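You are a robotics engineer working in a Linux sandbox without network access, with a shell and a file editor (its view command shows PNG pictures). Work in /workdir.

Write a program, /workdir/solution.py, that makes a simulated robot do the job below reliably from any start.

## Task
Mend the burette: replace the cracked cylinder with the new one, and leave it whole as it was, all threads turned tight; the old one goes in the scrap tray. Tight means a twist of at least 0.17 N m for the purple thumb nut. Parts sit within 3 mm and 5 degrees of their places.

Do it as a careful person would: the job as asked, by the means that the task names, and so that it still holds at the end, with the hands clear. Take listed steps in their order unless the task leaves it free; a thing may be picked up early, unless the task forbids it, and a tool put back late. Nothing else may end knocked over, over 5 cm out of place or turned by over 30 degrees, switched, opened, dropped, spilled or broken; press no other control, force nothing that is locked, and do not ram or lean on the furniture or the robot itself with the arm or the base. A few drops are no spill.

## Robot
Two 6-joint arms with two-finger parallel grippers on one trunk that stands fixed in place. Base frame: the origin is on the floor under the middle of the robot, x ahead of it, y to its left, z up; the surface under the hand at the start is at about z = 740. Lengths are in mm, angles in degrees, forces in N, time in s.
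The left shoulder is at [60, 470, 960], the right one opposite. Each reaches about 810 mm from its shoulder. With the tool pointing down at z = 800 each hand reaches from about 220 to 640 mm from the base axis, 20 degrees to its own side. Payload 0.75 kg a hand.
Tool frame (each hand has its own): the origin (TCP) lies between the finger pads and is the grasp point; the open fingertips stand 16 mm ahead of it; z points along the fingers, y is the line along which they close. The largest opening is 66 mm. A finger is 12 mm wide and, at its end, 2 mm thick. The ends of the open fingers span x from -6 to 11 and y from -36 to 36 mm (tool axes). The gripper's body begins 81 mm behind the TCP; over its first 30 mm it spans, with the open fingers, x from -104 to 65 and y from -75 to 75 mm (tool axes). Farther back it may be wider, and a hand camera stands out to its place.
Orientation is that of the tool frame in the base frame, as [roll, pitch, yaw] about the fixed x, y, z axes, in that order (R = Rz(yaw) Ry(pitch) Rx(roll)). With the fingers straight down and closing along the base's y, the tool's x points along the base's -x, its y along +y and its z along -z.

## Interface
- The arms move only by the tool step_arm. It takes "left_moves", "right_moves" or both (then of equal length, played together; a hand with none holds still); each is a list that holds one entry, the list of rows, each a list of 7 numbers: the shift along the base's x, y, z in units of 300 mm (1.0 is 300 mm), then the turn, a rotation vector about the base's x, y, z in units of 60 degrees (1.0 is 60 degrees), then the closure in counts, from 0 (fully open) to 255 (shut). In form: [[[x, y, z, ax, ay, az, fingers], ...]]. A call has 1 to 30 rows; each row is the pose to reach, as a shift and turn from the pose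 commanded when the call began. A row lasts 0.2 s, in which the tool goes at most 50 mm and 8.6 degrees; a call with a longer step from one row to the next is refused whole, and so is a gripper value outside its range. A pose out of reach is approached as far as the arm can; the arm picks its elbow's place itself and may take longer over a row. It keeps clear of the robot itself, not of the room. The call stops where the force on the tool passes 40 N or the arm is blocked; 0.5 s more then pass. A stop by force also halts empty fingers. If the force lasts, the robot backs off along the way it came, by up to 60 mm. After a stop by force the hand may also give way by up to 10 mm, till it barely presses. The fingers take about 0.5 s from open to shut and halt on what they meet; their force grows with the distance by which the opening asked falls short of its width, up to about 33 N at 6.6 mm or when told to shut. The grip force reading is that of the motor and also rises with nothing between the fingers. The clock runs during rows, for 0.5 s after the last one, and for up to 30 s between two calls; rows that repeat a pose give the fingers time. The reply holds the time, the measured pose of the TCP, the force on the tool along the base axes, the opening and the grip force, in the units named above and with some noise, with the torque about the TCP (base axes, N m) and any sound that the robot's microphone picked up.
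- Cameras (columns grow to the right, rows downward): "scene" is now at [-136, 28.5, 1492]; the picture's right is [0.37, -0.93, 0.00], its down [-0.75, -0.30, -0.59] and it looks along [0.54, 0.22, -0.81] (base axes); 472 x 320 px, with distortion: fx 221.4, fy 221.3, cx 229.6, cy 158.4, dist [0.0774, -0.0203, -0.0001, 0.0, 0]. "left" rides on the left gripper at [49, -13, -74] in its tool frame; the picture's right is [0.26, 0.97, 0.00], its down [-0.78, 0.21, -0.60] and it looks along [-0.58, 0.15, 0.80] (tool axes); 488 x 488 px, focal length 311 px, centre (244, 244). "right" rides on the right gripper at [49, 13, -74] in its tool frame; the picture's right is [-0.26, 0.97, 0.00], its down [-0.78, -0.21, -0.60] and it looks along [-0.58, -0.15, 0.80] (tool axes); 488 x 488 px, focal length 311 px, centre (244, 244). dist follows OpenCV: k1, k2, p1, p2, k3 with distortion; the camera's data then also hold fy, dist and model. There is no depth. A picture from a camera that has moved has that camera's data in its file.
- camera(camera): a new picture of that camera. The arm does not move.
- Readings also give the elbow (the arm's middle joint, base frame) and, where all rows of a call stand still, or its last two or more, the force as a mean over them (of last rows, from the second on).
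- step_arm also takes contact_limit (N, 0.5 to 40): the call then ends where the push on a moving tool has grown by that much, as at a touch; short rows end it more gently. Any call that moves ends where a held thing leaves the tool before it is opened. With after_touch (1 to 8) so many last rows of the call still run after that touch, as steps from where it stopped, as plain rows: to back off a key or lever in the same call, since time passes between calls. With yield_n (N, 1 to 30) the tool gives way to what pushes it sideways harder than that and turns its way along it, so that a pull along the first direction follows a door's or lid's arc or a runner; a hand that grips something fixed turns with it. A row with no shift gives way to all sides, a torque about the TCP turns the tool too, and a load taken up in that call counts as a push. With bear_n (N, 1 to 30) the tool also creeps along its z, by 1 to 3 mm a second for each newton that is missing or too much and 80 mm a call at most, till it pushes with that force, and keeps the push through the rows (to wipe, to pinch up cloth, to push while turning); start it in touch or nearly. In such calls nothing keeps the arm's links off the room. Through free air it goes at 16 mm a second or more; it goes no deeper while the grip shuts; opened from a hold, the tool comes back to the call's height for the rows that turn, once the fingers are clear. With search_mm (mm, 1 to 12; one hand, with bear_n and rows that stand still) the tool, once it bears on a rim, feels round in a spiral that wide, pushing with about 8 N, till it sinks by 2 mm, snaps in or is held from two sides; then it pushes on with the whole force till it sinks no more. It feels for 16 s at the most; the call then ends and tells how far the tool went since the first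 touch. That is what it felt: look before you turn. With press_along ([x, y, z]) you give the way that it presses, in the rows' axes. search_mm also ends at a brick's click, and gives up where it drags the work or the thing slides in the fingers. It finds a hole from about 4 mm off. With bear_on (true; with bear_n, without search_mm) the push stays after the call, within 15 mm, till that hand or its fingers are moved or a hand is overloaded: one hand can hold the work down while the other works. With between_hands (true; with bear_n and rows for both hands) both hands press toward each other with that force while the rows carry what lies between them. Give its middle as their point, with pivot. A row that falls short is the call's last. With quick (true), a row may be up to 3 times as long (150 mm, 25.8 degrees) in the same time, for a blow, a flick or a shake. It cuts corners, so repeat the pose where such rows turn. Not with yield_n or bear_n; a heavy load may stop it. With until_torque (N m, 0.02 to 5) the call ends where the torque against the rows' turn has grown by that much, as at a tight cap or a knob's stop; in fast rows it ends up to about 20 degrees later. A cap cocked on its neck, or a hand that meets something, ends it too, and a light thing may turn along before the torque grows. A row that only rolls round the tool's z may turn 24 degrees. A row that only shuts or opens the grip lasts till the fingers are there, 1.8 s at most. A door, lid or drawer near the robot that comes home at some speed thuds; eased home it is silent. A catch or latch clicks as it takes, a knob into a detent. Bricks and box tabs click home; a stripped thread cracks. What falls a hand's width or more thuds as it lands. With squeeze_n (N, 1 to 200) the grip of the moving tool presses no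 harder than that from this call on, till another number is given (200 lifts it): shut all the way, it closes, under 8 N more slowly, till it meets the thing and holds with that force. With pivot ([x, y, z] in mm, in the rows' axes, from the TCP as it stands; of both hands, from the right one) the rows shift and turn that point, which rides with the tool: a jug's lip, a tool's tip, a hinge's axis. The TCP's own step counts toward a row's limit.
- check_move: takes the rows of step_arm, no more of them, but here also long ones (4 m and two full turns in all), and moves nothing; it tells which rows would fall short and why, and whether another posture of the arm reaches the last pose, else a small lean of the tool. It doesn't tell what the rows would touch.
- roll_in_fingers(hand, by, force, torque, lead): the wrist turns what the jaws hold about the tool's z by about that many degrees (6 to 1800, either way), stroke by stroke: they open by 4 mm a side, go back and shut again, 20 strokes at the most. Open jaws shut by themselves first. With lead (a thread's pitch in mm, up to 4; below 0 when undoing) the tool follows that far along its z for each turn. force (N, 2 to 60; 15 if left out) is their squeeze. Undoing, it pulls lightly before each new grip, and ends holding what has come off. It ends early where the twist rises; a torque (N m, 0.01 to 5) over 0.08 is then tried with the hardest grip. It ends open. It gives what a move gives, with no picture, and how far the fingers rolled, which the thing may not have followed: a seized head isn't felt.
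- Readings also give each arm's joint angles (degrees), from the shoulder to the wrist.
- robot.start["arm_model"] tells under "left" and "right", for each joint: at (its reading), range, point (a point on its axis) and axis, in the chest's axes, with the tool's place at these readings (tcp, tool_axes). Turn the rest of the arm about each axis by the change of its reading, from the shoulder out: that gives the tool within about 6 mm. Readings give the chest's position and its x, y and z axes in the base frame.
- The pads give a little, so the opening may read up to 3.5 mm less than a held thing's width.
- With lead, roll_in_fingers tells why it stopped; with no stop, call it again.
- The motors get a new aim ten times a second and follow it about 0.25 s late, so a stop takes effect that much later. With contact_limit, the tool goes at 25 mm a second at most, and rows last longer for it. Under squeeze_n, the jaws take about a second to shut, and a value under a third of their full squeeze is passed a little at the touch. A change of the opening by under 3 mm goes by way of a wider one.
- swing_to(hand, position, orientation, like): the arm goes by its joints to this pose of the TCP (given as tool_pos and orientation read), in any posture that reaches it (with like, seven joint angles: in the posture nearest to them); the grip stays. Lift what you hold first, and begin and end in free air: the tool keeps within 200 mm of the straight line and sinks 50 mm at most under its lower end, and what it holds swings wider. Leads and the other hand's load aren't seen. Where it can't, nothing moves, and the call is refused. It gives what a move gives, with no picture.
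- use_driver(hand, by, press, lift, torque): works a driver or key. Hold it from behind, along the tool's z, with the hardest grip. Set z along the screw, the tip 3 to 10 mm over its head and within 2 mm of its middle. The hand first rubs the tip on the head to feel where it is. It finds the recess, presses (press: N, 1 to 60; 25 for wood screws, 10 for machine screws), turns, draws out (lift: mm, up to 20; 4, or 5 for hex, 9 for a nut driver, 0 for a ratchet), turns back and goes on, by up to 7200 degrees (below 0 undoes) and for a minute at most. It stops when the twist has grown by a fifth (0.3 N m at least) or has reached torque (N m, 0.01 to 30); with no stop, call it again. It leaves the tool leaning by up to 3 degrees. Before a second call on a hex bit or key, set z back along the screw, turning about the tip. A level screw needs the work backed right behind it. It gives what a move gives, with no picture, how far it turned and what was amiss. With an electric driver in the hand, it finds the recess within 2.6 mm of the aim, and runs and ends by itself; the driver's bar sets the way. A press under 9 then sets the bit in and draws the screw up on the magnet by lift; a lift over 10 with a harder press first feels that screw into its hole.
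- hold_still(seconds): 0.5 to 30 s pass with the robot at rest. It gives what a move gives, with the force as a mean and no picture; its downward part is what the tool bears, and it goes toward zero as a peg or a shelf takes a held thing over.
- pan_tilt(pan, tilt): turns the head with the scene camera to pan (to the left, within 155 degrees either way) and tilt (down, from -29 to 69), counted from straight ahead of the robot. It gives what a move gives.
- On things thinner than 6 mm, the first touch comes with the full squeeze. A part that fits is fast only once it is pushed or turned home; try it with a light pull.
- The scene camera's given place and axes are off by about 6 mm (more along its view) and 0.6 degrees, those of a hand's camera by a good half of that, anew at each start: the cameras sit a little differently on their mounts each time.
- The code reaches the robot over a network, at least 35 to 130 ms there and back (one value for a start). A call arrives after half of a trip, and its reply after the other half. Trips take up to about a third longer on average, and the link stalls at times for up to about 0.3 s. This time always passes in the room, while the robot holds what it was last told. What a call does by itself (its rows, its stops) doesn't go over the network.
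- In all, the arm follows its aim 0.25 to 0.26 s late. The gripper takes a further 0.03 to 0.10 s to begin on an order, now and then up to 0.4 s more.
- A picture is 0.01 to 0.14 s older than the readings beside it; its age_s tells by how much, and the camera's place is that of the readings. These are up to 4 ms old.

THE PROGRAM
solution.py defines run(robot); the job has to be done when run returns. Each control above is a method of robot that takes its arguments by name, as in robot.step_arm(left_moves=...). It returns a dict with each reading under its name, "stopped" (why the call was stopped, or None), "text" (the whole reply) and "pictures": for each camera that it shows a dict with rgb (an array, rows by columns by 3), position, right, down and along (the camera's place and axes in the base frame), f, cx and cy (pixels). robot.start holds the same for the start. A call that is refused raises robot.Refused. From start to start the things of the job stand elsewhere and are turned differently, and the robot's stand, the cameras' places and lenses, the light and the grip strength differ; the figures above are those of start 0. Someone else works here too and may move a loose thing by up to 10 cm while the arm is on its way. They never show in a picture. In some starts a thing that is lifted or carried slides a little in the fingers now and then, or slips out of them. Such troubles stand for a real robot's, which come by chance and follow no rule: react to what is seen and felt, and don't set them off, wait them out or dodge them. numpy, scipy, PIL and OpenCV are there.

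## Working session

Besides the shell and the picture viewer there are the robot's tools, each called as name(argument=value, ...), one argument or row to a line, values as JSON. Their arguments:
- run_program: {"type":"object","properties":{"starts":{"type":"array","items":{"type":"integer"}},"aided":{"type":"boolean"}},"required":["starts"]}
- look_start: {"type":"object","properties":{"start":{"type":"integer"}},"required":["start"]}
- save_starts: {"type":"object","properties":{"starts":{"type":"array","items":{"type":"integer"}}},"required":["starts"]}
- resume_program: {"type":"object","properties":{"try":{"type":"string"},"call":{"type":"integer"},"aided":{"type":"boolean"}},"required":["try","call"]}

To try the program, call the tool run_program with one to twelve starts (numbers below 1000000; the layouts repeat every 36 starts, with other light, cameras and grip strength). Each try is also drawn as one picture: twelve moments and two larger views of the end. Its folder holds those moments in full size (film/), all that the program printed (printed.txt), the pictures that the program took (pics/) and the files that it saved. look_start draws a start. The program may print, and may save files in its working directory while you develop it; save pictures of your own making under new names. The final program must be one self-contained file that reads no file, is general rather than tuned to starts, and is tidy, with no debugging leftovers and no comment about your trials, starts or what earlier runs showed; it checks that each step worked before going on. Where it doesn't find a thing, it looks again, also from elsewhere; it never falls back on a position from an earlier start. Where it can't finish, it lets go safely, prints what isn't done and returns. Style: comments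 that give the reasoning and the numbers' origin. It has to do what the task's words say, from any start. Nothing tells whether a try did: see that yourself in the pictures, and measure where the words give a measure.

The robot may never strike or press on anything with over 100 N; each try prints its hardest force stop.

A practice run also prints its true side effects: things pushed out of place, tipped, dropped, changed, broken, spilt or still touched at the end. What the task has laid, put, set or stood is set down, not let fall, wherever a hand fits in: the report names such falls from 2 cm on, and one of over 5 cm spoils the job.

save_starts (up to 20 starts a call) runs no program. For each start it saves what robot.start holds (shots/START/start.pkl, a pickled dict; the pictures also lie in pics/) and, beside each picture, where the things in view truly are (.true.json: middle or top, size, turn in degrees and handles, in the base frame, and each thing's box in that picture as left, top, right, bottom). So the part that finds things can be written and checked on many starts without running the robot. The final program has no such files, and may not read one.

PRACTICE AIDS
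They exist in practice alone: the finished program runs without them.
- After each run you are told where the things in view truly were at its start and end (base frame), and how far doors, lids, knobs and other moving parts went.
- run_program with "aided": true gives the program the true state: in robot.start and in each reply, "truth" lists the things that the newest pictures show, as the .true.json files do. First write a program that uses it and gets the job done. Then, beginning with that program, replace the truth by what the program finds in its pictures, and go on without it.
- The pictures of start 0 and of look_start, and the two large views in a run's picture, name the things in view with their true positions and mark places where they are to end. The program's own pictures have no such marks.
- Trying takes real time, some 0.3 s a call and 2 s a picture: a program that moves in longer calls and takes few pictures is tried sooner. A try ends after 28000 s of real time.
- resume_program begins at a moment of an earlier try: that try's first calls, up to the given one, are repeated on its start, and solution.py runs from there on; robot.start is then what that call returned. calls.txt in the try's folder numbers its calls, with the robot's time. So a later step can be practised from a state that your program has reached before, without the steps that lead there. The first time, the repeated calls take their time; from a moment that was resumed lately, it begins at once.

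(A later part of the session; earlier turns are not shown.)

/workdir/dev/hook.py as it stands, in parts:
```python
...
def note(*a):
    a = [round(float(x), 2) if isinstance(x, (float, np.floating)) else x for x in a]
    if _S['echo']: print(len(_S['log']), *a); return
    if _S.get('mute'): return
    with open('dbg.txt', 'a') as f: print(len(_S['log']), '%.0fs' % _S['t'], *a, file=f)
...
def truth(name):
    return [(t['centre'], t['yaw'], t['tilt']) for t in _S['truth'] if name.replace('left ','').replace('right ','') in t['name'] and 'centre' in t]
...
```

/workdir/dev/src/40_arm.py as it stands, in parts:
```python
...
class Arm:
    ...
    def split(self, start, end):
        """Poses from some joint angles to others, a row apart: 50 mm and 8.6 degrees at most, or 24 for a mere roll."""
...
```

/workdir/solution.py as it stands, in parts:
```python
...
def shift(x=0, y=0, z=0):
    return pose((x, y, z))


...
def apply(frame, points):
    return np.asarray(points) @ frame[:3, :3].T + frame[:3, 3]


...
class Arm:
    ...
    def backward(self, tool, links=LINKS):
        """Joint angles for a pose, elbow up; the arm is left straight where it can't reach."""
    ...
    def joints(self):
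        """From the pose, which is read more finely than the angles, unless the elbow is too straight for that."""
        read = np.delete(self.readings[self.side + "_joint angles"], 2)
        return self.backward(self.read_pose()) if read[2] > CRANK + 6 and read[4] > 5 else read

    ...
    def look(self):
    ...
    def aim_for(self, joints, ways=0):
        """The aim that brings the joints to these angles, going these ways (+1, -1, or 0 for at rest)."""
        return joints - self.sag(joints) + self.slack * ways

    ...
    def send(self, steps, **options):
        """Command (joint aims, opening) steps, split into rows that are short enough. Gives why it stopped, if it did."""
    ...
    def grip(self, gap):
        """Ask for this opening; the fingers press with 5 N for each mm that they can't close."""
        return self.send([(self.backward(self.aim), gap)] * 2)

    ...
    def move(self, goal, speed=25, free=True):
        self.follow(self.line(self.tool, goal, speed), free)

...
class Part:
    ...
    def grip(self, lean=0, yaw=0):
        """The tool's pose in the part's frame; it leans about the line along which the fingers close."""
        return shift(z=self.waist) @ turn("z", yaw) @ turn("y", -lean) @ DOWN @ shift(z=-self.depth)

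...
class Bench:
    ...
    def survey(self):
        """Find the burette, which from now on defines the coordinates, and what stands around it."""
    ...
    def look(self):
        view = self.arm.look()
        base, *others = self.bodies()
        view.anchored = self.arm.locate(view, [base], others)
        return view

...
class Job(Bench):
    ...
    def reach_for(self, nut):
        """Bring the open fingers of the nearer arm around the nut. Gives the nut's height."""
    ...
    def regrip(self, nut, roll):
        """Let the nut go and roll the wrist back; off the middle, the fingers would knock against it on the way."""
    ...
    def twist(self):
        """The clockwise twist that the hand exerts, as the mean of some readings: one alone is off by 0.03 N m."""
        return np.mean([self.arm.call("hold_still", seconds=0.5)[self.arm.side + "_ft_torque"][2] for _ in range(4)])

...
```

run_program(
  starts=[0,1,7,11],
  aided=true,
)

```text
start 0: the program ran to its end; ended at 778 s after 464 calls; force stops 0; side effects: none; picture: runs/018_start0/film.png
truly, at the start (base frame, mm): new cylinder middle [361.0, 49.0, 770.0], turned -40.0 degrees; valve head middle [450.0, 170.0, 841.0], turned -90.0 degrees; purple thumb nut middle [450.0, 214.0, 850.0], turned -90.0 degrees; purple thumb nut middle [450.0, 126.0, 850.0], turned -90.0 degrees; cracked cylinder middle [450.0, 170.0, 798.0], turned -90.0 degrees; scrap top [570.0, 68.0, 744.0], turned 89.0 degrees; scrap tray middle [570.0, 68.0, 754.0], turned 89.0 degrees
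truly, at the end (base frame, mm): new cylinder middle [449.0, 170.0, 798.0], turned -55.0 degrees; valve head middle [450.0, 169.0, 841.0], turned -90.0 degrees; purple thumb nut middle [450.0, 214.0, 850.0], turned 72.0 degrees; purple thumb nut middle [450.0, 126.0, 850.0], turned 76.0 degrees; cracked cylinder middle [573.0, 72.0, 774.0], turned -45.0 degrees; scrap top [570.0, 68.0, 744.0], turned 89.0 degrees; folded purple works t-shirt middle [457.0, 655.0, 769.0], turned -89.0 degrees; folded purple works t-shirt middle [452.0, 657.0, 749.0], turned -91.0 degrees
Trying again: the hand's camera has lost the burette
Done

start 1: the program ran to its end; ended at 276 s after 138 calls; force stops 1, the hardest at 40 N; side effects: pb head is still touched; picture: runs/018_start1/film.png
truly, at the start (base frame, mm): new cylinder middle [362.0, -96.0, 770.0], turned -20.0 degrees; valve head middle [450.0, 20.0, 841.0], turned -90.0 degrees; purple thumb nut middle [450.0, 64.0, 850.0], turned -90.0 degrees; purple thumb nut middle [450.0, -24.0, 850.0], turned -90.0 degrees; cracked cylinder middle [450.0, 20.0, 798.0], turned -90.0 degrees; scrap top [530.0, -177.0, 744.0], turned 166.0 degrees; scrap tray middle [530.0, -177.0, 754.0], turned 166.0 degrees
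truly, at the end (base frame, mm): new cylinder middle [362.0, -96.0, 770.0], turned -20.0 degrees; valve head middle [447.0, 25.0, 882.0], turned -90.0 degrees; purple thumb nut middle [311.0, 65.0, 747.0], turned 136.0 degrees; purple thumb nut middle [312.0, -23.0, 747.0], turned -124.0 degrees; cracked cylinder middle [450.0, 20.0, 798.0], turned -90.0 degrees; scrap top [530.0, -177.0, 744.0], turned 166.0 degrees; scrap tray middle [530.0, -177.0, 754.0], turned 166.0 degrees; burette leaflet middle [774.0, -17.0, 873.0], turned -89.0 degrees
Trying again: the valve head can't be set down as it is held
Trying again: the valve head can't be set down as it is held
Trying again: the valve head can't be set down as it is held
Trying again: the valve head can't be set down as it is held
Trying again: the valve head can't be set down as it is held
Trying again: the valve head can't be set down as it is held
Trying again: the valve head can't be set down as it is held
Trying again: the valve head can't be set down as it is held
CRASH <run_path>.Trouble: the valve head could not be moved

start 7: the program ran to its end; ended at 759 s after 451 calls; force stops 0; side effects: none; picture: runs/018_start7/film.png
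truly, at the start (base frame, mm): new cylinder middle [605.0, -57.0, 770.0], turned 4.0 degrees; valve head middle [450.0, 120.0, 841.0], turned -90.0 degrees; purple thumb nut middle [450.0, 164.0, 850.0], turned -90.0 degrees; purple thumb nut middle [450.0, 76.0, 850.0], turned -90.0 degrees; cracked cylinder middle [450.0, 120.0, 798.0], turned -90.0 degrees; scrap top [383.0, -19.0, 744.0], turned 158.0 degrees; scrap tray middle [383.0, -19.0, 754.0], turned 158.0 degrees
truly, at the end (base frame, mm): new cylinder middle [450.0, 120.0, 798.0], turned 88.0 degrees; valve head middle [450.0, 119.0, 841.0], turned -90.0 degrees; purple thumb nut middle [450.0, 164.0, 850.0], turned 69.0 degrees; purple thumb nut middle [450.0, 76.0, 850.0], turned 78.0 degrees; cracked cylinder middle [390.0, -24.0, 774.0], turned -74.0 degrees; scrap top [383.0, -19.0, 744.0], turned 158.0 degrees; folded purple works t-shirt middle [457.0, 605.0, 769.0], turned -89.0 degrees; folded purple works t-shirt middle [452.0, 607.0, 749.0], turned -91.0 degrees
Trying again: the new cylinder can't be set down as it is held
Done

start 11: the program ran to its end; ended at 764 s after 486 calls; force stops 0; side effects: none; picture: runs/018_start11/film.png
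truly, at the start (base frame, mm): new cylinder middle [597.0, 154.0, 770.0], turned 170.0 degrees; valve head middle [500.0, 120.0, 841.0], turned -90.0 degrees; purple thumb nut middle [500.0, 164.0, 850.0], turned -90.0 degrees; purple thumb nut middle [500.0, 76.0, 850.0], turned -90.0 degrees; cracked cylinder middle [500.0, 120.0, 798.0], turned -90.0 degrees; scrap top [596.0, -113.0, 744.0], turned 84.0 degrees; scrap tray middle [596.0, -113.0, 754.0], turned 84.0 degrees
truly, at the end (base frame, mm): new cylinder middle [500.0, 120.0, 798.0], turned 139.0 degrees; valve head middle [499.0, 120.0, 841.0], turned -90.0 degrees; purple thumb nut middle [500.0, 164.0, 850.0], turned 69.0 degrees; purple thumb nut middle [500.0, 76.0, 850.0], turned 55.0 degrees; cracked cylinder middle [595.0, -113.0, 774.0], turned -105.0 degrees; scrap top [596.0, -113.0, 744.0], turned 84.0 degrees; folded purple works t-shirt middle [507.0, 605.0, 769.0], turned -89.0 degrees; folded purple works t-shirt middle [502.0, 607.0, 749.0], turned -91.0 degrees
Done
```

```bash
cd /workdir; tail -1 runs/018_start0/dbg.txt; grep -n "REPLY\|TROUBLE\|NOT SEEN\|route\|put \|twist" runs/018_start{0,1,7,11}/dbg.txt | sed 's/np.float64//g; s/array//g; s/runs.018_start//; s/.dbg.txt//' | cut -c1-200 | awk 'NR<200' | grep -v "put valve head inf" | uniq
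```

```text
464 778s real 1344.12 cpu 69.48 pics 108
0:56:44 100s put right thumb nut 1.16 [300. 180. 740.]
0:110:86 196s put left thumb nut 0.7 [450. 330. 740.]
0:123:95 214s route valve head [((2.2), 'left', 0, ([330., 345.])), ((2.2), 'left', 0, ([570., 375.]))]
0:134:107 232s put valve head 0.75 [570. 375. 740.]
0:147:116 245s route cracked cylinder [((6.5), 'left', 24, ([576.,  74.]))]
0:156:125 258s TROUBLE the hand's camera has lost the burette
0:158:127 261s route cracked cylinder [((6.5), 'left', 24, ([576.,  74.]))]
0:172:142 282s put cracked cylinder 1.05 [576.  74. 744.]
0:187:152 314s route new cylinder [((1.4), 'left', 0, ([450.29, 171.84]))]
0:199:162 336s put new cylinder 0.98 [450.29 171.84 768.  ]
0:222:179 359s route valve head [((2.2), 'left', 0, ([450.29, 171.84]))]
0:233:188 371s put valve head 1.5 [450.29 171.84 828.  ]
0:256:205 394s route left thumb nut [((2.0), 'left', 0, ([449.91, 215.84]))]
0:266:213 409s put left thumb nut 1.18 [449.91 215.84 849.  ]
0:347:286 528s twist 0.1
0:349:291 534s twist 0.16
0:351:296 540s twist 0.17
0:353:301 545s twist 0.2
0:355:306 550s twist 0.27
0:357:311 556s twist 0.27
0:359:316 562s twist 0.23
0:361:321 567s twist 0.2
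0:367:331 580s twist 0.26
0:369:336 585s twist 0.3
0:373:339 589s route right thumb nut [((2.3), 'left', 0, ([450.66, 127.85]))]
0:384:348 605s put right thumb nut 1.28 [450.66 127.85 849.  ]
0:455:411 713s twist 0.13
0:457:416 718s twist 0.13
0:459:421 724s twist 0.14
0:461:426 730s twist 0.15
0:463:431 735s twist 0.15
0:465:436 741s twist 0.15
0:467:441 746s twist 0.24
0:473:450 760s twist 0.2
0:475:455 765s twist 0.23
0:477:460 770s twist 0.28
1:45:38 82s REPLY step_arm stopped in row 5 (right hand): the force on the tool passed its limit at 40 N (the readings are from after the stop); the commanded pose is now the measured one {'stopped in
1:73:59 123s put right thumb nut 0.72 [315. -15. 740.]
1:136:112 236s put left thumb nut 0.65 [315.  75. 740.]
1:149:121 252s route valve head [((3.9), 'left', 12, ([525., 225.])), ((3.9), 'left', 12, ([450., 240.]))]
1:158:130 264s TROUBLE the valve head can't be set down as it is held
1:161:131 266s TROUBLE the valve head can't be set down as it is held
1:164:132 267s TROUBLE the valve head can't be set down as it is held
1:167:133 269s TROUBLE the valve head can't be set down as it is held
1:170:134 270s TROUBLE the valve head can't be set down as it is held
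1:173:135 271s TROUBLE the valve head can't be set down as it is held
1:176:136 273s TROUBLE the valve head can't be set down as it is held
1:179:137 274s TROUBLE the valve head can't be set down as it is held
7:56:44 102s put right thumb nut 0.69 [315. 150. 740.]
7:108:83 193s put left thumb nut 0.73 [465. 270. 740.]
7:121:92 210s route valve head [((2.1), 'left', 0, ([330., 285.])), ((2.1), 'left', 0, ([585., 315.]))]
7:129:101 224s put valve head 0.64 [330. 285. 740.]
7:142:110 237s route cracked cylinder [((1.9), 'left', 6, ([396., -30.]))]
7:150:119 250s put cracked cylinder 0.63 [396. -30. 744.]
7:165:129 266s route new cylinder [((16.4), 'right', 36, ([459.9 , 111.33])), ((18.5), 'right', 30, ([285.,  30.])), ((18.3), 'right', 30, ([285.,  75.])), ((19.0), 'right', 30, ([270., -15.])), ((19.
7:174:140 289s route new cylinder [((13.7), 'right', 36, ([459.9 , 111.33]))]
7:184:148 305s put new cylinder inf [459.9  111.33 768.  ]
7:185:148 305s TROUBLE the new cylinder can't be set down as it is held
7:187:149 308s put new cylinder 1.87 [285.  30. 740.]
7:200:158 320s route new cylinder [((4.6), 'left', 0, ([459.9 , 111.33]))]
7:211:167 339s put new cylinder 0.9 [459.9  111.33 768.  ]
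7:232:182 358s route valve head [((2.0), 'left', 0, ([459.9 , 111.33]))]
7:242:190 369s put valve head 1.41 [459.9  111.33 828.  ]
7:262:204 387s route left thumb nut [((2.0), 'left', 0, ([460.68, 155.33]))]
7:274:214 405s put left thumb nut 1.13 [460.68 155.33 849.  ]
7:356:288 527s twist 0.11
7:358:293 533s twist 0.12
7:360:298 538s twist 0.18
7:362:303 544s twist 0.15
7:364:308 549s twist 0.24
7:366:313 554s twist 0.33
7:370:316 558s route right thumb nut [((1.9), 'left', 0, ([459.13,  67.34]))]
7:380:324 571s put right thumb nut 1.22 [459.13  67.34 849.  ]
7:463:399 695s twist 0.12
7:465:404 701s twist 0.11
7:467:409 706s twist 0.16
7:469:414 712s twist 0.13
7:471:419 717s twist 0.18
7:476:427 729s twist 0.17
7:478:432 734s twist 0.21
7:480:437 740s twist 0.23
7:482:442 745s twist 0.26
7:484:447 750s twist 0.3
11:63:51 108s put right thumb nut 0.74 [375. 180. 740.]
11:120:96 204s put left thumb nut 0.46 [360.  75. 740.]
11:133:106 220s route valve head [((2.4), 'left', 0, ([450., 315.])), ((2.4), 'left', 6, ([570., 315.]))]
11:143:117 235s put valve head 0.71 [450. 315. 740.]
11:158:128 249s route cracked cylinder [(inf, None, None, ([ 604., -122.])), ((13.6), 'left', 0, ([330.,   0.])), ((13.3), 'left', 0, ([375.,   0.])), ((13.6), 'left', 0, ([330., -45.])), ((13.8), 'le
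11:167:138 266s put cracked cylinder 0.3 [375.   0. 740.]
11:180:147 277s route cracked cylinder [((7.0), 'right', 18, ([ 604., -122.]))]
11:189:158 298s route cracked cylinder [((4.3), 'right', 18, ([ 604., -122.]))]
11:200:167 310s put cracked cylinder 1.62 [ 604. -122.  744.]
11:216:178 325s route new cylinder [((9.4), 'left', 18, ([505.27, 110.67]))]
11:229:189 345s put new cylinder 1.31 [505.27 110.67 768.  ]
11:250:204 363s route valve head [((2.4), 'left', 0, ([505.27, 110.67]))]
11:260:212 373s put valve head 1.52 [505.27 110.67 828.  ]
11:284:230 395s route left thumb nut [((1.8), 'left', 0, ([505.05, 154.67]))]
11:297:241 410s put left thumb nut 1.46 [505.05 154.67 849.  ]
11:384:320 533s twist 0.11
11:386:325 538s twist 0.17
11:388:330 544s twist 0.24
11:390:335 549s twist 0.29
11:394:338 552s route right thumb nut [((3.2), 'left', 6, ([505.5 ,  66.67]))]
11:408:350 571s put right thumb nut 2.4 [505.5   66.67 849.  ]
11:497:431 700s twist 0.08
11:500:437 706s twist 0.11
11:502:442 712s twist 0.09
11:504:447 717s twist 0.14
11:506:452 722s twist 0.15
11:508:457 727s twist 0.16
11:515:467 741s twist 0.11
11:517:472 746s twist 0.07
11:519:477 751s twist 0.22
11:521:482 756s twist 0.28
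```

View /workdir/runs/018_start0/film.png

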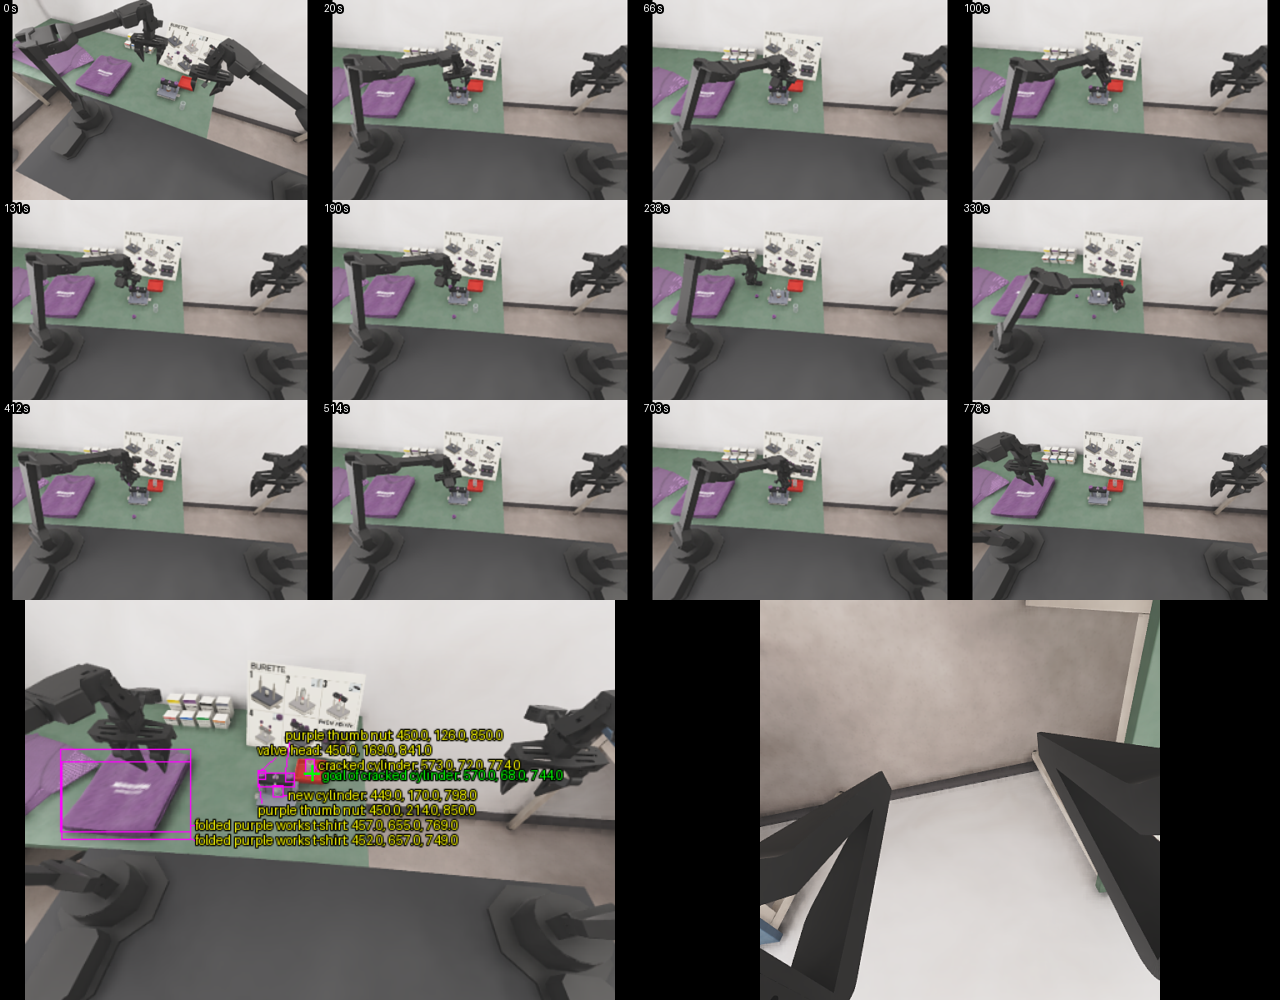

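```bash
cd /workdir && sed -n '213,460p' runs/018_start0/dbg.txt | grep -v follow | sed 's/np.float64//g; s/array//g' | cut -c1-220 | sed -E 's/nut pic [0-9]+ \[[^]]*\]/nut/; s/tilt \[[^]]*\]//; s/  +/ /g' | awk 'NR<75'
```

```text
174 352s locate left pic 58 [-0. -0.14 0.12 -0.04 -0.03 -0.01] share 0.77 263 sd [0.04 0.05 0.09 0.04 0.04 0.04]
174 352s inhand new cylinder pic 58 [-0.07 -0.03 0.17 -0.2 0.16 -0.02] share 0.66 116 at [ -0.52 0.56 47.15 0.37 0.14 -74.97] [([450.0, 170.0, 817.0], -55.0, 0)]
176 355s locate left pic 59 [-0.03 -0. -0.29 0.01 -0.05 -0.05] share 0.72 300 sd [0.03 0.03 0.08 0.03 0.03 0.04]
176 355s inhand new cylinder pic 59 [ 0.04 0. -0.13 0.03 0.15 -0. ] share 0.68 120 at [ -0.58 0.15 28.35 0.03 -0.01 -74.85] [([450.0, 170.0, 798.0], -55.0, 0)]
179 359s locate left pic 60 [-0.17 0.23 0.12 -0.05 0. -0. ] share 0.85 318 sd [0.06 0.07 0.11 0.04 0.04 0.04]
179 359s measure new cylinder pic 60 [-0.39 -0.53 0.46 0. 0. 0. ] share 0.71 134 [ -0.62 0.24 28.46 0. 0. -75. ] [([450.0, 170.0, 798.0], -55.0, 0)]
179 359s route valve head [((2.2), 'left', 0, ([450.29, 171.84]))]
182 364s locate left pic 61 [ 0.13 -0.25 0.04 -0.01 0.02 -0.01] share 0.89 39 sd [0.68 0.51 0.84 0.13 0.15 0.12]
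182 364s measure valve head pic 61 [ 0.22 0.01 -1.17 -0. -0. -0.08] share 0.66 165 [123.39 202.43 -0.29 0. -0. -0.11] [([573.0, 371.0, 753.0], -90.0, 0)]
184 366s locate left pic 62 [ 0.29 -0.55 0.27 -0.02 0.01 0. ] share 0.90 61 sd [0.72 0.49 0.83 0.14 0.16 0.12]
184 366s measure valve head pic 62 [ 0.43 -0.5 -0.12 -0. -0. -0. ] share 0.73 236 [123.81 201.93 -0.41 -0. -0. -0.11] [([573.0, 371.0, 753.0], -90.0, 0)]
187 370s locate left pic 63 [ 0.14 -0.28 -0.43 -0.02 0.01 0.01] share 0.82 27 sd [0.77 0.57 0.83 0.14 0.16 0.12]
187 370s measure valve head pic 63 [-0.38 0.03 0.33 -0. -0. -0.02] share 0.58 228 [123.43 201.97 -0.08 -0. -0. -0.13] [([573.0, 371.0, 753.0], -90.0, 0)]
188 371s put valve head 1.5 [450.29 171.84 828. ]
190 375s locate left pic 64 [ 0. -0.03 -0. 0. -0. 0.02] share 1.00 59 sd [0.83 0.43 0.82 0.17 0.17 0.11]
190 375s inhand valve head pic 64 [-0.23 0.1 0.37 -0.2 -0.22 0.08] share 0.69 251 at [ 1.68 0.15 127.35 -0.24 -0. -0.32] [([452.0, 170.0, 881.0], -90.0, 0)]
197 384s locate left pic 65 [-0.01 0.08 0.16 -0. -0.02 0.01] share 1.00 62 sd [0.41 0.4 0.56 0.18 0.16 0.11]
197 384s inhand valve head pic 65 [-0.02 0.03 -0.02 -0.25 -0.01 -0.03] share 0.70 257 at [ -0.11 0.43 117.16 0.08 -0.24 -0.01] [([450.0, 170.0, 870.0], -90.0, 0)]
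198 384s locate left pic 66 [ 0.09 -0.02 0.02 0. -0. 0.01] share 0.98 63 sd [0.35 0.39 0.47 0.18 0.15 0.1 ]
198 384s inhand valve head pic 66 [-0. 0.03 0.05 -0.16 -0.03 -0. ] share 0.72 260 at [ -0.04 0.35 117.13 0.06 -0.41 -0. ] [([450.0, 170.0, 870.0], -90.0, 0)]
200 387s locate left pic 67 [ 0.09 -0.12 0.24 0.01 -0.03 -0.02] share 0.85 11 sd [0.31 0.39 0.4 0.18 0.15 0.11]
200 387s inhand valve head pic 67 [ 0.02 -0.03 -0.03 0.16 0.04 0.02] share 0.69 246 at [ -0.16 -0.84 109.06 0.11 0.33 -0.07] [([450.0, 169.0, 862.0], -90.0, 1)]
202 390s locate left pic 68 [-0.01 -0.16 -0.18 -0.07 -0.03 -0.04] share 0.92 125 sd [0.04 0.06 0.16 0.05 0.06 0.05]
202 390s inhand valve head pic 68 [ 0.06 -0.03 -0.05 0.04 -0.1 0. ] share 0.72 261 at [ 0.48 -0.38 88.21 0.17 0.3 -0.17] [([451.0, 169.0, 842.0], -90.0, 1)]
205 394s locate left pic 69 [-0.12 0.11 0.19 0.04 0.01 0.05] share 0.95 207 sd [0.09 0.1 0.14 0.05 0.05 0.05]
205 394s measure valve head pic 69 [ 0.2 -0.41 0.02 -0. -0. -0.15] share 0.84 265 [ 0.2 -0.41 88.02 -0. -0. -0.15] [([450.0, 169.0, 841.0], -90.0, 0)]
205 394s route left thumb nut [((2.0), 'left', 0, ([449.91, 215.84]))]
208 401s locate left pic 70 [-0.14 0.41 0.73 0.06 0.01 -0.02] share 0.87 194 sd [0.37 0.31 0.6 0.11 0.13 0.09]
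208 401s measure left thumb nut share 0.95 77 [ 2.85 156.52 1.64 0. -0. 0. ] [([453.0, 326.0, 747.0], -145.0, 0), ([303.0, 178.0, 747.0], 131.0, 0)]
210 403s locate left pic 71 [-0.35 -0.65 -0.65 0.01 -0.02 0.02] share 0.58 36 sd [0.4 0.31 0.69 0.13 0.14 0.11]
210 403s measure left thumb nut share 0.98 110 [ 3.47 156.6 1.11 0. -0. 0. ] [([453.0, 326.0, 747.0], -145.0, 0), ([303.0, 178.0, 747.0], 131.0, 0)]
212 405s locate left pic 72 [-0.29 0.45 0.2 -0.01 -0. 0.01] share 0.36 14 sd [0.53 0.39 0.7 0.14 0.15 0.12]
212 405s measure left thumb nut share 0.90 120 [ 3.28 156.83 1.12 -0. -0. -0. ] [([453.0, 326.0, 747.0], -145.0, 0), ([303.0, 178.0, 747.0], 131.0, 0)]
213 409s put left thumb nut 1.18 [449.91 215.84 849. ]
215 412s locate left pic 73 [-0.01 0.3 -0.85 -0.03 0.18 -0.02] share 0.97 204 sd [0.27 0.21 0.25 0.09 0.12 0.06]
215 412s inhand left thumb nut share 0.82 74 at [ -0.05 44.1 132.72 -0.15 0.09 -29.75] [([450.0, 214.0, 880.0], -174.0, 0), ([303.0, 178.0, 747.0], 131.0, 0)]
218 415s locate left pic 74 [-0.1 -0.02 0.03 0.02 0. 0.02] share 0.96 204 sd [0.26 0.21 0.22 0.1 0.12 0.06]
218 415s inhand left thumb nut share 0.84 75 at [ -0.36 43.62 118.23 0.05 0.21 -30.03] [([450.0, 213.0, 866.0], -174.0, 0), ([303.0, 178.0, 747.0], 131.0, 0)]
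219 415s locate left pic 75 [-0.03 0.01 0. 0.01 0.01 0. ] share 0.96 204 sd [0.24 0.19 0.19 0.09 0.12 0.05]
219 415s inhand left thumb nut share 0.84 75 at [ -0.39 43.62 118.22 0.06 0.24 -30.03] [([449.0, 213.0, 866.0], -174.0, 0), ([303.0, 178.0, 747.0], 131.0, 0)]
221 418s locate left pic 76 [ 0.03 -0.15 0.03 0.02 0.02 -0.01] share 0.96 213 sd [0.23 0.18 0.19 0.09 0.12 0.05]
221 418s inhand left thumb nut share 0.83 74 at [ -0.04 44.01 109.2 0.18 0.98 -29.96] [([450.0, 214.0, 856.0], -173.0, 0), ([303.0, 178.0, 747.0], 131.0, 0)]
223 420s locate left pic 77 [-0.02 -0.01 0.03 0.02 0.02 -0.03] share 0.94 215 sd [0.22 0.18 0.19 0.09 0.11 0.05]
223 420s inhand left thumb nut share 0.84 75 at [ 0.49 43.77 109.12 0.03 -0.04 -30.11] [([450.0, 214.0, 856.0], -173.0, 1), ([303.0, 178.0, 747.0], 131.0, 0)]
226 424s locate left pic 78 [-0.02 0. 0.17 0.03 0. 0.02] share 0.97 170 sd [0.32 0.25 0.24 0.09 0.12 0.06]
226 424s measure left thumb nut share 0.99 97 [ 0.36 43.6 109.25 0. 0. -30. ] [([450.0, 214.0, 856.0], -173.0, 0), ([303.0, 178.0, 747.0], 131.0, 0)]
229 427s locate left pic 79 [-0.02 0.06 -0.03 0.01 -0. -0. ] share 0.97 181 sd [0.3 0.24 0.22 0.09 0.12 0.05]
229 427s nut share 0.96 97 height 6.73 [([450.0, 214.0, 856.0], -173.0, 0), ([303.0, 178.0, 747.0], 131.0, 0)]
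232 430s locate left pic 80 [ 0.05 0.17 -0.05 0. -0.01 0.01] share 0.95 206 sd [0.24 0.19 0.2 0.09 0.12 0.05]
232 430s nut share 0.86 111 height 6.21 [([450.0, 214.0, 856.0], -173.0, 0), ([303.0, 178.0, 747.0], 131.0, 0)]
234 438s run tool [ 0.3 44.12 127.88] q6 -159.21 gap 24.2 15.9 [-1.5, 0.8, 9.2] [0.03, 0.1, 0.03]
235 438s locate left pic 81 [-0.46 0.05 -0.32 -0.06 0.12 -0.09] share 0.97 189 sd [0.2 0.18 0.19 0.09 0.1 0.06]
235 438s nut share 0.75 49 height 5.96 [([450.0, 214.0, 855.0], -131.0, 0), ([303.0, 178.0, 747.0], 131.0, 0)]
237 447s run tool [ -0.38 44.47 125.23] q6 -159.5 gap 23.7 12.7 [2.2, -1.9, 11.2] [0.03, 0.1, 0.09]
238 447s locate left pic 82 [-0.27 -0.06 -0.31 -0. 0.03 -0. ] share 0.97 167 sd [0.21 0.19 0.2 0.09 0.11 0.06]
238 447s nut share 0.72 46 height 4.68 [([450.0, 214.0, 855.0], -89.0, 0), ([303.0, 178.0, 747.0], 131.0, 0)]
240 456s run tool [ -0.03 44.39 123.78] q6 -159.54 gap 24.2 12.9 [-2.1, 1.6, 6.5] [-0.27, -0.05, 0.08]
241 456s locate left pic 83 [ 0.05 0.07 -0.01 -0.02 0.04 0.01] share 0.97 171 sd [0.22 0.19 0.2 0.09 0.11 0.06]
241 456s nut share 0.77 50 height 3.46 [([450.0, 214.0, 854.0], -49.0, 0), ([303.0, 178.0, 747.0], 131.0, 0)]
243 465s run tool [ 0.36 44.26 123.8 ] q6 -159.24 gap 24.2 13.0 [-0.8, 1.4, 9.3] [-0.03, 0.08, 0.03]
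244 465s locate left pic 84 [ 0.1 -0.11 0.19 -0.02 0.06 -0.07] share 0.97 181 sd [0.21 0.19 0.2 0.09 0.11 0.06]
244 465s nut share 0.77 51 height 2.87 [([450.0, 214.0, 853.0], -8.0, 0), ([303.0, 178.0, 747.0], 131.0, 0)]
246 474s run tool [ 0.25 44.18 123.46] q6 -159.35 gap 23.7 12.7 [1.2, 0.3, 9.5] [0.01, 0.13, 0.04]
247 474s locate left pic 85 [ 0.09 -0.15 0.13 -0.01 0.03 -0.08] share 0.97 174 sd [0.22 0.19 0.21 0.09 0.12 0.06]
247 474s nut share 0.68 45 height 2.43 [([450.0, 214.0, 852.0], 32.0, 0), ([303.0, 178.0, 747.0], 131.0, 0)]
249 483s run tool [ 0.08 43.97 122.99] q6 -159.35 gap 24.2 12.8 [-3.6, 1.6, 8.4] [0.08, 0.11, 0.02]
250 483s locate left pic 86 [-0.14 0.12 0.02 -0.03 0.02 -0.02] share 0.98 178 sd [0.22 0.19 0.21 0.09 0.12 0.06]
250 483s nut share 0.67 44 height 1.22 [([450.0, 214.0, 851.0], 73.0, 0), ([303.0, 178.0, 747.0], 131.0, 0)]
253 491s tighten tool [ 0.32 43.74 123.11] q6 148.41 gap 23.7 33.3 [2.7, -2.4, -0.1] [0.01, 0.34, 0.07]
254 492s tighten tool [ 0.33 43.75 123.12] q6 136.09 gap 23.7 33.0 [5.9, -2.8, 0.0] [0.04, 0.33, 0.08]
255 493s tighten tool [ 0.22 43.75 123.01] q6 124.46 gap 23.7 32.8 [0.0, -0.6, 0.4] [0.04, 0.18, 0.11]
256 494s tighten tool [ 0.22 43.75 123.02] q6 112.25 gap 23.7 32.8 [-1.9, 0.7, -0.7] [-0.1, 0.06, 0.02]
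257 495s tighten tool [ 0.22 43.75 123.02] q6 100.25 gap 23.7 33.1 [-0.5, -0.4, 0.5] [0.09, 0.27, 0.05]
258 496s tighten tool [ 0.24 43.75 122.93] q6 88.01 gap 23.7 33.0 [1.6, -0.7, 0.4] [0.13, 0.3, 0.06]
```

```bash
cd /workdir && cat > dev/tight.py <<'E'
import sys,re,numpy as np
for r in sys.argv[1:]:
    out=[]
    for l in open(f'/workdir/runs/{r}/dbg.txt'):
        w=l.split()
        if len(w)<3: continue
        n=[float(x) for x in re.findall(r'-?\d+\.?\d*',l.replace('q6',''))]
        if w[2]=='tighten': out.append((n[2],abs(n[3])-44,n[4],n[7],n[8],n[-1]))
        elif w[2]=='twist': out[-1]=out[-1][:5]+(n[-1],)
        elif w[2]=='nut' and out:
            print(r,w[0],'z %.1f q6 %d'%(out[-1][2],out[-1][3]),' '.join('%d'%round(100*o[5]) for o in out),'| off',' '.join('%.1f'%np.hypot(*o[:2]) for o in out[-8:]),'| gap',' '.join('%.1f'%o[4] for o in out[-4:]),'yaw',re.findall(r'\], (-?\d+)\.0',l)); out=[]
        elif w[2]=='measure' and 'nut' in l and '856' in l: print('  on',re.findall(r'856.0\], (-?\d+)\.0',l))
E
python3 dev/tight.py 018_start0 018_start7 018_start11; grep -h " nut pic" runs/018_start{0,1}/dbg.txt | grep -v "measure\|inhand" | sed -E 's/.*share ([0-9.]+) ([0-9]+) height (-?[0-9.]+).*/\3(\1,\2)/' | tr '\n' ' '; grep -h "undo tool" runs/018_start1/dbg.txt | head -9 | sed -E 's/  +/ /g'
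```

```text
  on ['-173']
018_start0 279 z 122.6 q6 -151 7 8 11 2 5 6 8 5 -2 7 1 8 9 8 2 8 11 9 5 8 10 12 6 6 6 16 | off 0.3 0.3 0.3 0.4 0.4 0.1 0.1 0.1 | gap 23.7 23.7 23.7 23.7 yaw ['122', '131']
018_start0 322 z 121.0 q6 65 10 16 17 20 27 27 23 20 | off 0.9 1.0 1.4 1.3 0.8 0.2 2.3 4.5 | gap 23.1 23.4 23.4 22.9 yaw ['75', '131']
018_start0 339 z 123.0 q6 137 26 30 | off 0.4 1.7 | gap 23.4 23.7 yaw ['72', '131']
  on ['177']
018_start0 442 z 120.8 q6 -150 2 2 4 2 10 4 0 4 12 6 10 6 12 6 4 17 12 10 12 13 13 14 15 15 15 24 | off 0.9 0.8 0.7 0.5 0.3 0.2 0.1 0.1 | gap 23.9 23.9 23.9 23.9 yaw ['72', '106']
018_start0 463 z 120.8 q6 126 20 23 28 | off 1.7 1.9 2.4 | gap 23.4 23.4 23.4 yaw ['72', '76']
  on ['180']
018_start7 281 z 121.4 q6 -151 7 8 6 4 7 7 8 10 7 5 -1 2 1 5 10 5 1 6 3 15 10 9 8 6 0 10 | off 0.7 0.7 0.5 0.5 0.3 0.2 0.2 0.3 | gap 23.6 23.6 23.6 23.6 yaw ['116', '137']
018_start7 316 z 122.3 q6 90 11 12 18 15 24 33 | off 0.5 0.5 0.5 1.0 0.7 0.4 | gap 23.9 23.6 23.2 23.2 yaw ['69', '137']
  on ['179']
018_start7 420 z 122.2 q6 -150 9 10 7 8 13 5 10 0 6 9 9 2 8 10 9 13 10 13 16 17 17 12 11 16 13 18 | off 0.3 0.3 0.2 0.2 0.3 0.3 0.4 0.3 | gap 23.2 23.2 23.2 23.2 yaw ['69', '118']
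018_start7 450 z 122.4 q6 102 17 21 23 26 30 | off 1.0 0.7 0.6 0.5 1.1 | gap 23.2 23.2 23.2 23.6 yaw ['69', '78']
  on ['178']
018_start11 313 z 123.2 q6 -151 7 6 9 11 8 0 4 5 11 10 12 5 3 9 8 11 8 9 11 8 10 6 0 12 11 11 | off 0.6 0.5 0.5 0.5 0.5 0.5 0.5 0.6 | gap 23.8 23.8 23.8 23.8 yaw ['114', '123']
018_start11 338 z 122.8 q6 113 11 17 24 29 | off 1.3 1.2 1.3 1.2 | gap 23.5 23.5 23.5 23.5 yaw ['69', '123']
  on ['169']
018_start11 458 z 124.0 q6 -150 5 7 7 5 6 4 6 6 1 3 3 8 4 8 13 10 14 10 15 8 13 11 9 14 15 16 | off 1.2 1.0 1.0 0.8 0.7 0.4 0.2 0.1 | gap 23.5 23.2 23.2 23.2 yaw ['69', '89']
018_start11 485 z 119.8 q6 114 11 7 22 28 | off 0.9 1.1 1.0 0.9 | gap 23.8 23.8 23.2 23.2 yaw ['69', '55']
0.67(0.99,101) 0.28(0.87,118) 1.83(0.76,61) 2.49(0.81,64) 3.49(0.85,67) 4.06(0.82,62) 5.32(0.81,64) 5.86(0.83,62) 13.31(0.81,60) 0.61(0.89,84) 0.14(0.79,95) 2.02(0.87,54) 2.68(0.98,65) 3.74(1.02,64) 4.53(0.95,59) 5.42(1.00,65) 6.28(0.94,60) 12.0(0.77,50) 6.73(0.96,97) 6.21(0.86,111) 5.96(0.75,49) 4.68(0.72,46) 3.46(0.77,50) 2.87(0.77,51) 2.43(0.68,45) 1.22(0.67,44) 0.14(0.67,42) -0.49(0.87,76) 0.07(0.94,91) 6.56(0.96,101) 5.63(0.86,114) 5.39(0.75,50) 4.86(0.74,49) 3.68(0.75,49) 2.81(0.74,51) 1.94(0.69,47) 1.16(0.67,47) 0.44(0.66,46) 0.53(0.95,103) 0.72(0.99,92) 0.23(0.90,113) 2.1(0.63,38) 2.56(0.63,38) 2.91(0.71,45) 4.11(0.69,42) 3.77(0.77,55) 4.94(0.69,43) 5.38(0.65,40) 11.47(0.69,44) 0.76(0.85,89) 0.62(0.77,99) 1.8(0.93,64) 2.73(0.98,63) 3.38(1.01,69) 4.3(1.00,68) 5.16(1.02,66) 6.01(1.00,67) 9.57(0.85,55) 24 45s undo tool [ 0.05 -44.06 123.92] tilt [0.63 1.05] q6 -159.08 gap 23.4 31.6 [-15.1, -18.8, -21.0] [0.42, -0.32, -0.01]
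27 54s undo tool [ -0.86 -44.39 122.51] tilt [0.16 0.22] q6 -159.29 gap 23.4 32.0 [-18.9, -22.9, -14.2] [0.44, -0.31, -0.04]
30 63s undo tool [ -0.02 -44.31 122.93] tilt [0.27 0.4 ] q6 -159.63 gap 23.7 32.3 [23.0, 27.0, -4.0] [-0.19, 0.36, -0.04]
34 74s undo tool [ 0.59 -44. 127.28] tilt [0.71 0.95] q6 -159.46 gap 23.4 31.2 [7.9, 8.2, -9.3] [-0.15, 0.15, -0.02]
38 82s undo tool [ 0.83 -44.38 125.7 ] tilt [0.44 0.57] q6 147.94 gap 23.7 32.3 [7.0, 8.6, 3.6] [-0.38, 0.17, 0.01]
44 93s undo tool [ 0.63 -44.34 126.91] tilt [0.49 0.94] q6 -159.34 gap 23.0 32.3 [-7.8, -8.8, -15.1] [0.07, -0.01, -0.04]
52 110s undo tool [ 0.21 -44.17 128.58] tilt [0.43 0.78] q6 -159.18 gap 23.7 32.0 [23.3, 26.0, -0.5] [-0.16, 0.31, 0.02]
56 120s undo tool [ 0.52 -44.55 134.57] tilt [0.77 0.96] q6 -159.58 gap 24.0 31.9 [-7.4, -10.4, -4.9] [0.29, -0.15, -0.05]
87 172s undo tool [ -0.52 44.09 122.53] tilt [-0.12 0.36] q6 159.17 gap 23.7 31.8 [5.8, -8.5, -6.0] [0.01, 0.12, -0.01]
```

```bash
cd /workdir && cat > dev/e12.py <<'E'
def run(robot):
    job = Job(robot); job.survey()
    for nut, steps in ((job.nuts[1], [-5] * 14 + [5] * 24 + [-5] * 12), (job.nuts[0], [4] * 12)):
        job.reach_for(nut); arm = job.arm
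        arm.grip(0)
        for k, d in enumerate(steps):
            arm.send([(arm.backward(arm.aim) + (0, 0, 0, 0, 0, d * arm.mirror), 0)] * 2)
            t = job.readings['left_ft_torque'][2]
            note('step', d, arm.joints[5], arm.backward(arm.aim)[5], t, job.twist(), arm.gap, apply(inv(arm.tool), apply(nut.frame, (0, 0, nut.waist))), [t[1] for t in truth('nut')])
            if norm(apply(inv(arm.tool), apply(nut.frame, (0, 0, nut.waist)))[:2]) > 3.5:
                job.regrip(nut, 0); arm.grip(0)
        arm.send([(arm.aim_for(arm.joints), 40)] * 3); arm.move(shift(z=40) @ arm.tool); job.look()
E
cat dev/src/*.py dev/e12.py dev/hook.py > solution.py
```

```text
(no output)
```

run_program(
  starts=[0],
  aided=true,
)

```text
start 0: the program ran to its end; ended at 395 s after 346 calls; force stops 0; side effects: none; picture: runs/019_start0/film.png
truly, at the start (base frame, mm): new cylinder middle [361.0, 49.0, 770.0], turned -40.0 degrees; valve head middle [450.0, 170.0, 841.0], turned -90.0 degrees; purple thumb nut middle [450.0, 214.0, 850.0], turned -90.0 degrees; purple thumb nut middle [450.0, 126.0, 850.0], turned -90.0 degrees; cracked cylinder middle [450.0, 170.0, 798.0], turned -90.0 degrees; scrap top [570.0, 68.0, 744.0], turned 89.0 degrees; scrap tray middle [570.0, 68.0, 754.0], turned 89.0 degrees
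truly, at the end (base frame, mm): new cylinder middle [361.0, 49.0, 770.0], turned -40.0 degrees; valve head middle [451.0, 170.0, 841.0], turned -90.0 degrees; purple thumb nut middle [450.0, 214.0, 850.0], turned -79.0 degrees; purple thumb nut middle [450.0, 126.0, 850.0], turned -135.0 degrees; cracked cylinder middle [450.0, 170.0, 798.0], turned -90.0 degrees; scrap top [570.0, 68.0, 744.0], turned 89.0 degrees; scrap tray middle [570.0, 68.0, 754.0], turned 89.0 degrees; burette leaflet middle [767.0, 116.0, 873.0], turned -98.0 degrees
```

```bash
cd /workdir && grep "step \|REPLY\|real" runs/019_start0/dbg.txt | sed -E 's/  +/ /g' | cut -d' ' -f4- | cut -c1-120
```

```text
-5 4.13 4.67 -0.09 -0.05 23.9 [0.52 0.02 8.65] [-85.0, -90.0]
-5 9.26 9.67 -0.12 -0.06 23.9 [0.5 0.07 8.74] [-80.0, -90.0]
-5 14.02 14.67 -0.1 -0.06 23.9 [ 0.57 -0.02 8.75] [-76.0, -90.0]
-5 19.01 19.67 -0.11 -0.03 23.9 [ 0.55 -0.07 8.75] [-71.0, -90.0]
-5 24.03 24.67 -0.06 -0.07 23.9 [ 0.56 -0.02 8.75] [-66.0, -90.0]
-5 29.16 29.67 -0.05 -0.04 23.9 [ 0.55 -0.07 8.74] [-60.0, -90.0]
-5 34.09 34.67 -0.16 -0.12 23.9 [ 0.45 -0.32 8.85] [-55.0, -90.0]
-5 38.92 39.67 -0.14 -0.03 23.9 [ 0.48 -0.39 8.73] [-51.0, -90.0]
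-5 44.12 44.67 -0.06 -0.05 23.9 [ 0.51 -0.34 8.83] [-46.0, -90.0]
-5 49.13 49.67 -0.06 -0.04 23.9 [ 0.56 -0.4 8.83] [-41.0, -90.0]
-5 53.82 54.67 -0.1 -0.09 23.9 [ 0.65 -0.42 8.75] [-36.0, -90.0]
-5 59.2 59.67 -0.06 -0.05 23.9 [ 0.63 -0.51 8.83] [-30.0, -90.0]
-5 64.15 64.67 -0.1 -0.05 23.9 [ 0.67 -0.46 8.83] [-25.0, -90.0]
-5 69.08 69.67 -0.07 -0.04 23.9 [ 0.76 -0.48 8.83] [-20.0, -90.0]
5 65.0 64.67 0.07 0.06 23.9 [ 0.73 -0.53 8.83] [-25.0, -90.0]
5 60.08 59.67 0.08 0.08 23.9 [ 0.63 -0.5 8.84] [-29.0, -90.0]
5 55.24 54.67 0.16 0.09 23.9 [ 0.61 -0.55 8.84] [-34.0, -90.0]
5 50.21 49.67 0.13 0.07 23.9 [ 0.54 -0.49 8.85] [-39.0, -90.0]
5 45.19 44.67 0.1 0.08 23.9 [ 0.48 -0.43 8.86] [-44.0, -90.0]
5 40.02 39.67 0.05 0.03 23.9 [ 0.42 -0.37 8.87] [-49.0, -90.0]
5 35.01 34.67 0.08 0.07 23.9 [ 0.38 -0.31 8.87] [-54.0, -90.0]
5 30.04 29.67 0.12 0.07 23.9 [ 0.38 -0.34 8.78] [-59.0, -90.0]
5 25.24 24.67 0.07 0.07 23.9 [ 0.35 -0.27 8.77] [-64.0, -90.0]
5 20.02 19.67 0.1 0.06 23.9 [ 0.34 -0.2 8.77] [-69.0, -90.0]
5 15.17 14.67 0.13 0.06 23.9 [ 0.25 -0.19 8.79] [-74.0, -90.0]
5 10.2 9.67 0.18 0.05 23.9 [ 0.28 -0.13 8.79] [-79.0, -90.0]
5 4.97 4.67 0.13 0.09 23.9 [ 0.19 -0.11 8.8 ] [-84.0, -90.0]
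5 0.41 -0.33 0.15 0.11 23.9 [ 0.21 -0.03 8.78] [-89.0, -90.0]
5 -4.99 -5.33 0.09 0.05 23.9 [0.28 0.03 8.79] [-94.0, -90.0]
5 -9.98 -10.33 0.13 0.06 23.9 [0.2 0.07 8.68] [-99.0, -90.0]
5 -14.88 -15.33 0.2 0.05 23.9 [0.45 0.39 8.69] [-104.0, -90.0]
5 -19.51 -20.33 0.18 0.11 23.9 [0.54 0.44 8.77] [-108.0, -90.0]
5 -24.72 -25.33 0.08 0.04 23.9 [0.58 0.38 8.68] [-113.0, -90.0]
5 -29.65 -30.33 0.1 0.04 23.9 [0.61 0.35 8.67] [-118.0, -90.0]
5 -34.75 -35.33 0.11 0.05 23.7 [0.6 0.39 8.67] [-123.0, -90.0]
5 -39.83 -40.33 0.14 0.04 23.7 [0.62 0.43 8.68] [-128.0, -90.0]
5 -44.81 -45.33 0.13 0.06 23.7 [0.65 0.46 8.7 ] [-133.0, -90.0]
5 -49.53 -50.33 0.19 0.11 23.7 [0.67 0.5 8.6 ] [-138.0, -90.0]
-5 -46.26 -45.33 -0.15 -0.06 23.7 [0.65 0.43 8.7 ] [-134.0, -90.0]
-5 -41.13 -40.33 -0.13 -0.06 23.7 [0.61 0.48 8.71] [-129.0, -90.0]
-5 -36.5 -35.33 -0.13 -0.08 23.7 [0.6 0.43 8.7 ] [-124.0, -90.0]
-5 -31.31 -30.33 -0.14 -0.09 23.7 [0.46 0.44 8.7 ] [-119.0, -90.0]
-5 -25.99 -25.33 -0.09 -0.04 23.7 [0.48 0.38 8.71] [-113.0, -90.0]
-5 -21.26 -20.33 -0.12 -0.07 23.7 [0.45 0.42 8.81] [-109.0, -90.0]
-5 -15.71 -15.33 -0.11 -0.07 23.7 [0.38 0.32 8.79] [-103.0, -90.0]
-5 -10.92 -10.33 -0.07 -0.04 23.7 [0.36 0.35 8.8 ] [-98.0, -90.0]
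-5 -6.31 -5.33 -0.16 -0.11 23.7 [0.27 0.29 8.8 ] [-94.0, -90.0]
-5 -0.9 -0.33 -0.11 -0.06 23.7 [0.32 0.26 8.89] [-88.0, -90.0]
-5 3.93 4.67 -0.16 -0.13 23.7 [0.23 0.22 8.89] [-84.0, -90.0]
-5 8.76 9.67 -0.15 -0.12 23.7 [0.29 0.21 8.89] [-79.0, -90.0]
4 -3.66 -4.33 0.16 0.05 23.4 [ 0.3 0.31 10.33] [-79.0, -93.0]
4 -7.75 -8.33 0.12 0.04 23.4 [ 0.43 0.33 10.24] [-79.0, -97.0]
4 -11.67 -12.33 0.14 0.04 23.4 [ 0.43 0.68 10.25] [-79.0, -100.0]
4 -15.74 -16.33 0.09 0.01 23.4 [ 0.57 0.72 10.36] [-79.0, -104.0]
4 -19.52 -20.33 0.14 0.09 23.4 [ 0.51 0.64 10.35] [-79.0, -107.0]
4 -23.25 -24.33 0.12 0.09 23.4 [ 0.6 0.73 10.35] [-79.0, -111.0]
4 -27.45 -28.33 0.14 0.11 23.4 [ 0.64 0.69 10.34] [-79.0, -115.0]
4 -31.73 -32.33 0.18 0.08 23.4 [ 0.68 0.71 10.25] [-79.0, -120.0]
4 -35.45 -36.33 0.12 0.09 23.4 [ 0.73 0.67 10.25] [-79.0, -123.0]
4 -39.53 -40.33 0.11 0.1 23.4 [ 0.76 0.73 10.35] [-79.0, -127.0]
4 -43.78 -44.33 0.15 0.1 23.4 [ 0.81 0.68 10.35] [-79.0, -131.0]
4 -47.63 -48.33 0.15 0.1 23.4 [ 0.85 0.72 10.25] [-79.0, -135.0]
861.38 cpu 7.35 pics 12
```

```bash
cd /workdir && cat > dev/e12.py <<'E'
def run(robot):
    job = Job(robot); job.survey()
    for nut, steps in ((job.nuts[1], [20] * 2 + [8] * 16 + [-8] * 10), (job.nuts[0], [20] * 2 + [8] * 14)):
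        job.reach_for(nut); arm = job.arm
        arm.grip(0)
        for k, d in enumerate(steps):
            arm.send([(arm.backward(arm.aim) + (0, 0, 0, 0, 0, d * arm.mirror), 0)])
            t = job.readings[arm.side + '_ft_torque'][2]
            note('step', d, arm.joints[5] - arm.backward(arm.aim)[5], t, arm.gap, apply(inv(arm.tool), apply(nut.frame, (0, 0, nut.waist)))[:2], [t[1] for t in truth('nut')])
            if norm(apply(inv(arm.tool), apply(nut.frame, (0, 0, nut.waist)))[:2]) > 3.5:
                job.regrip(nut, 0); arm.grip(0)
        arm.send([(arm.aim_for(arm.joints), 40)] * 3); arm.move(shift(z=40) @ arm.tool); job.look()
E
cat dev/src/*.py dev/e12.py dev/hook.py > solution.py
```

```text
(no output)
```

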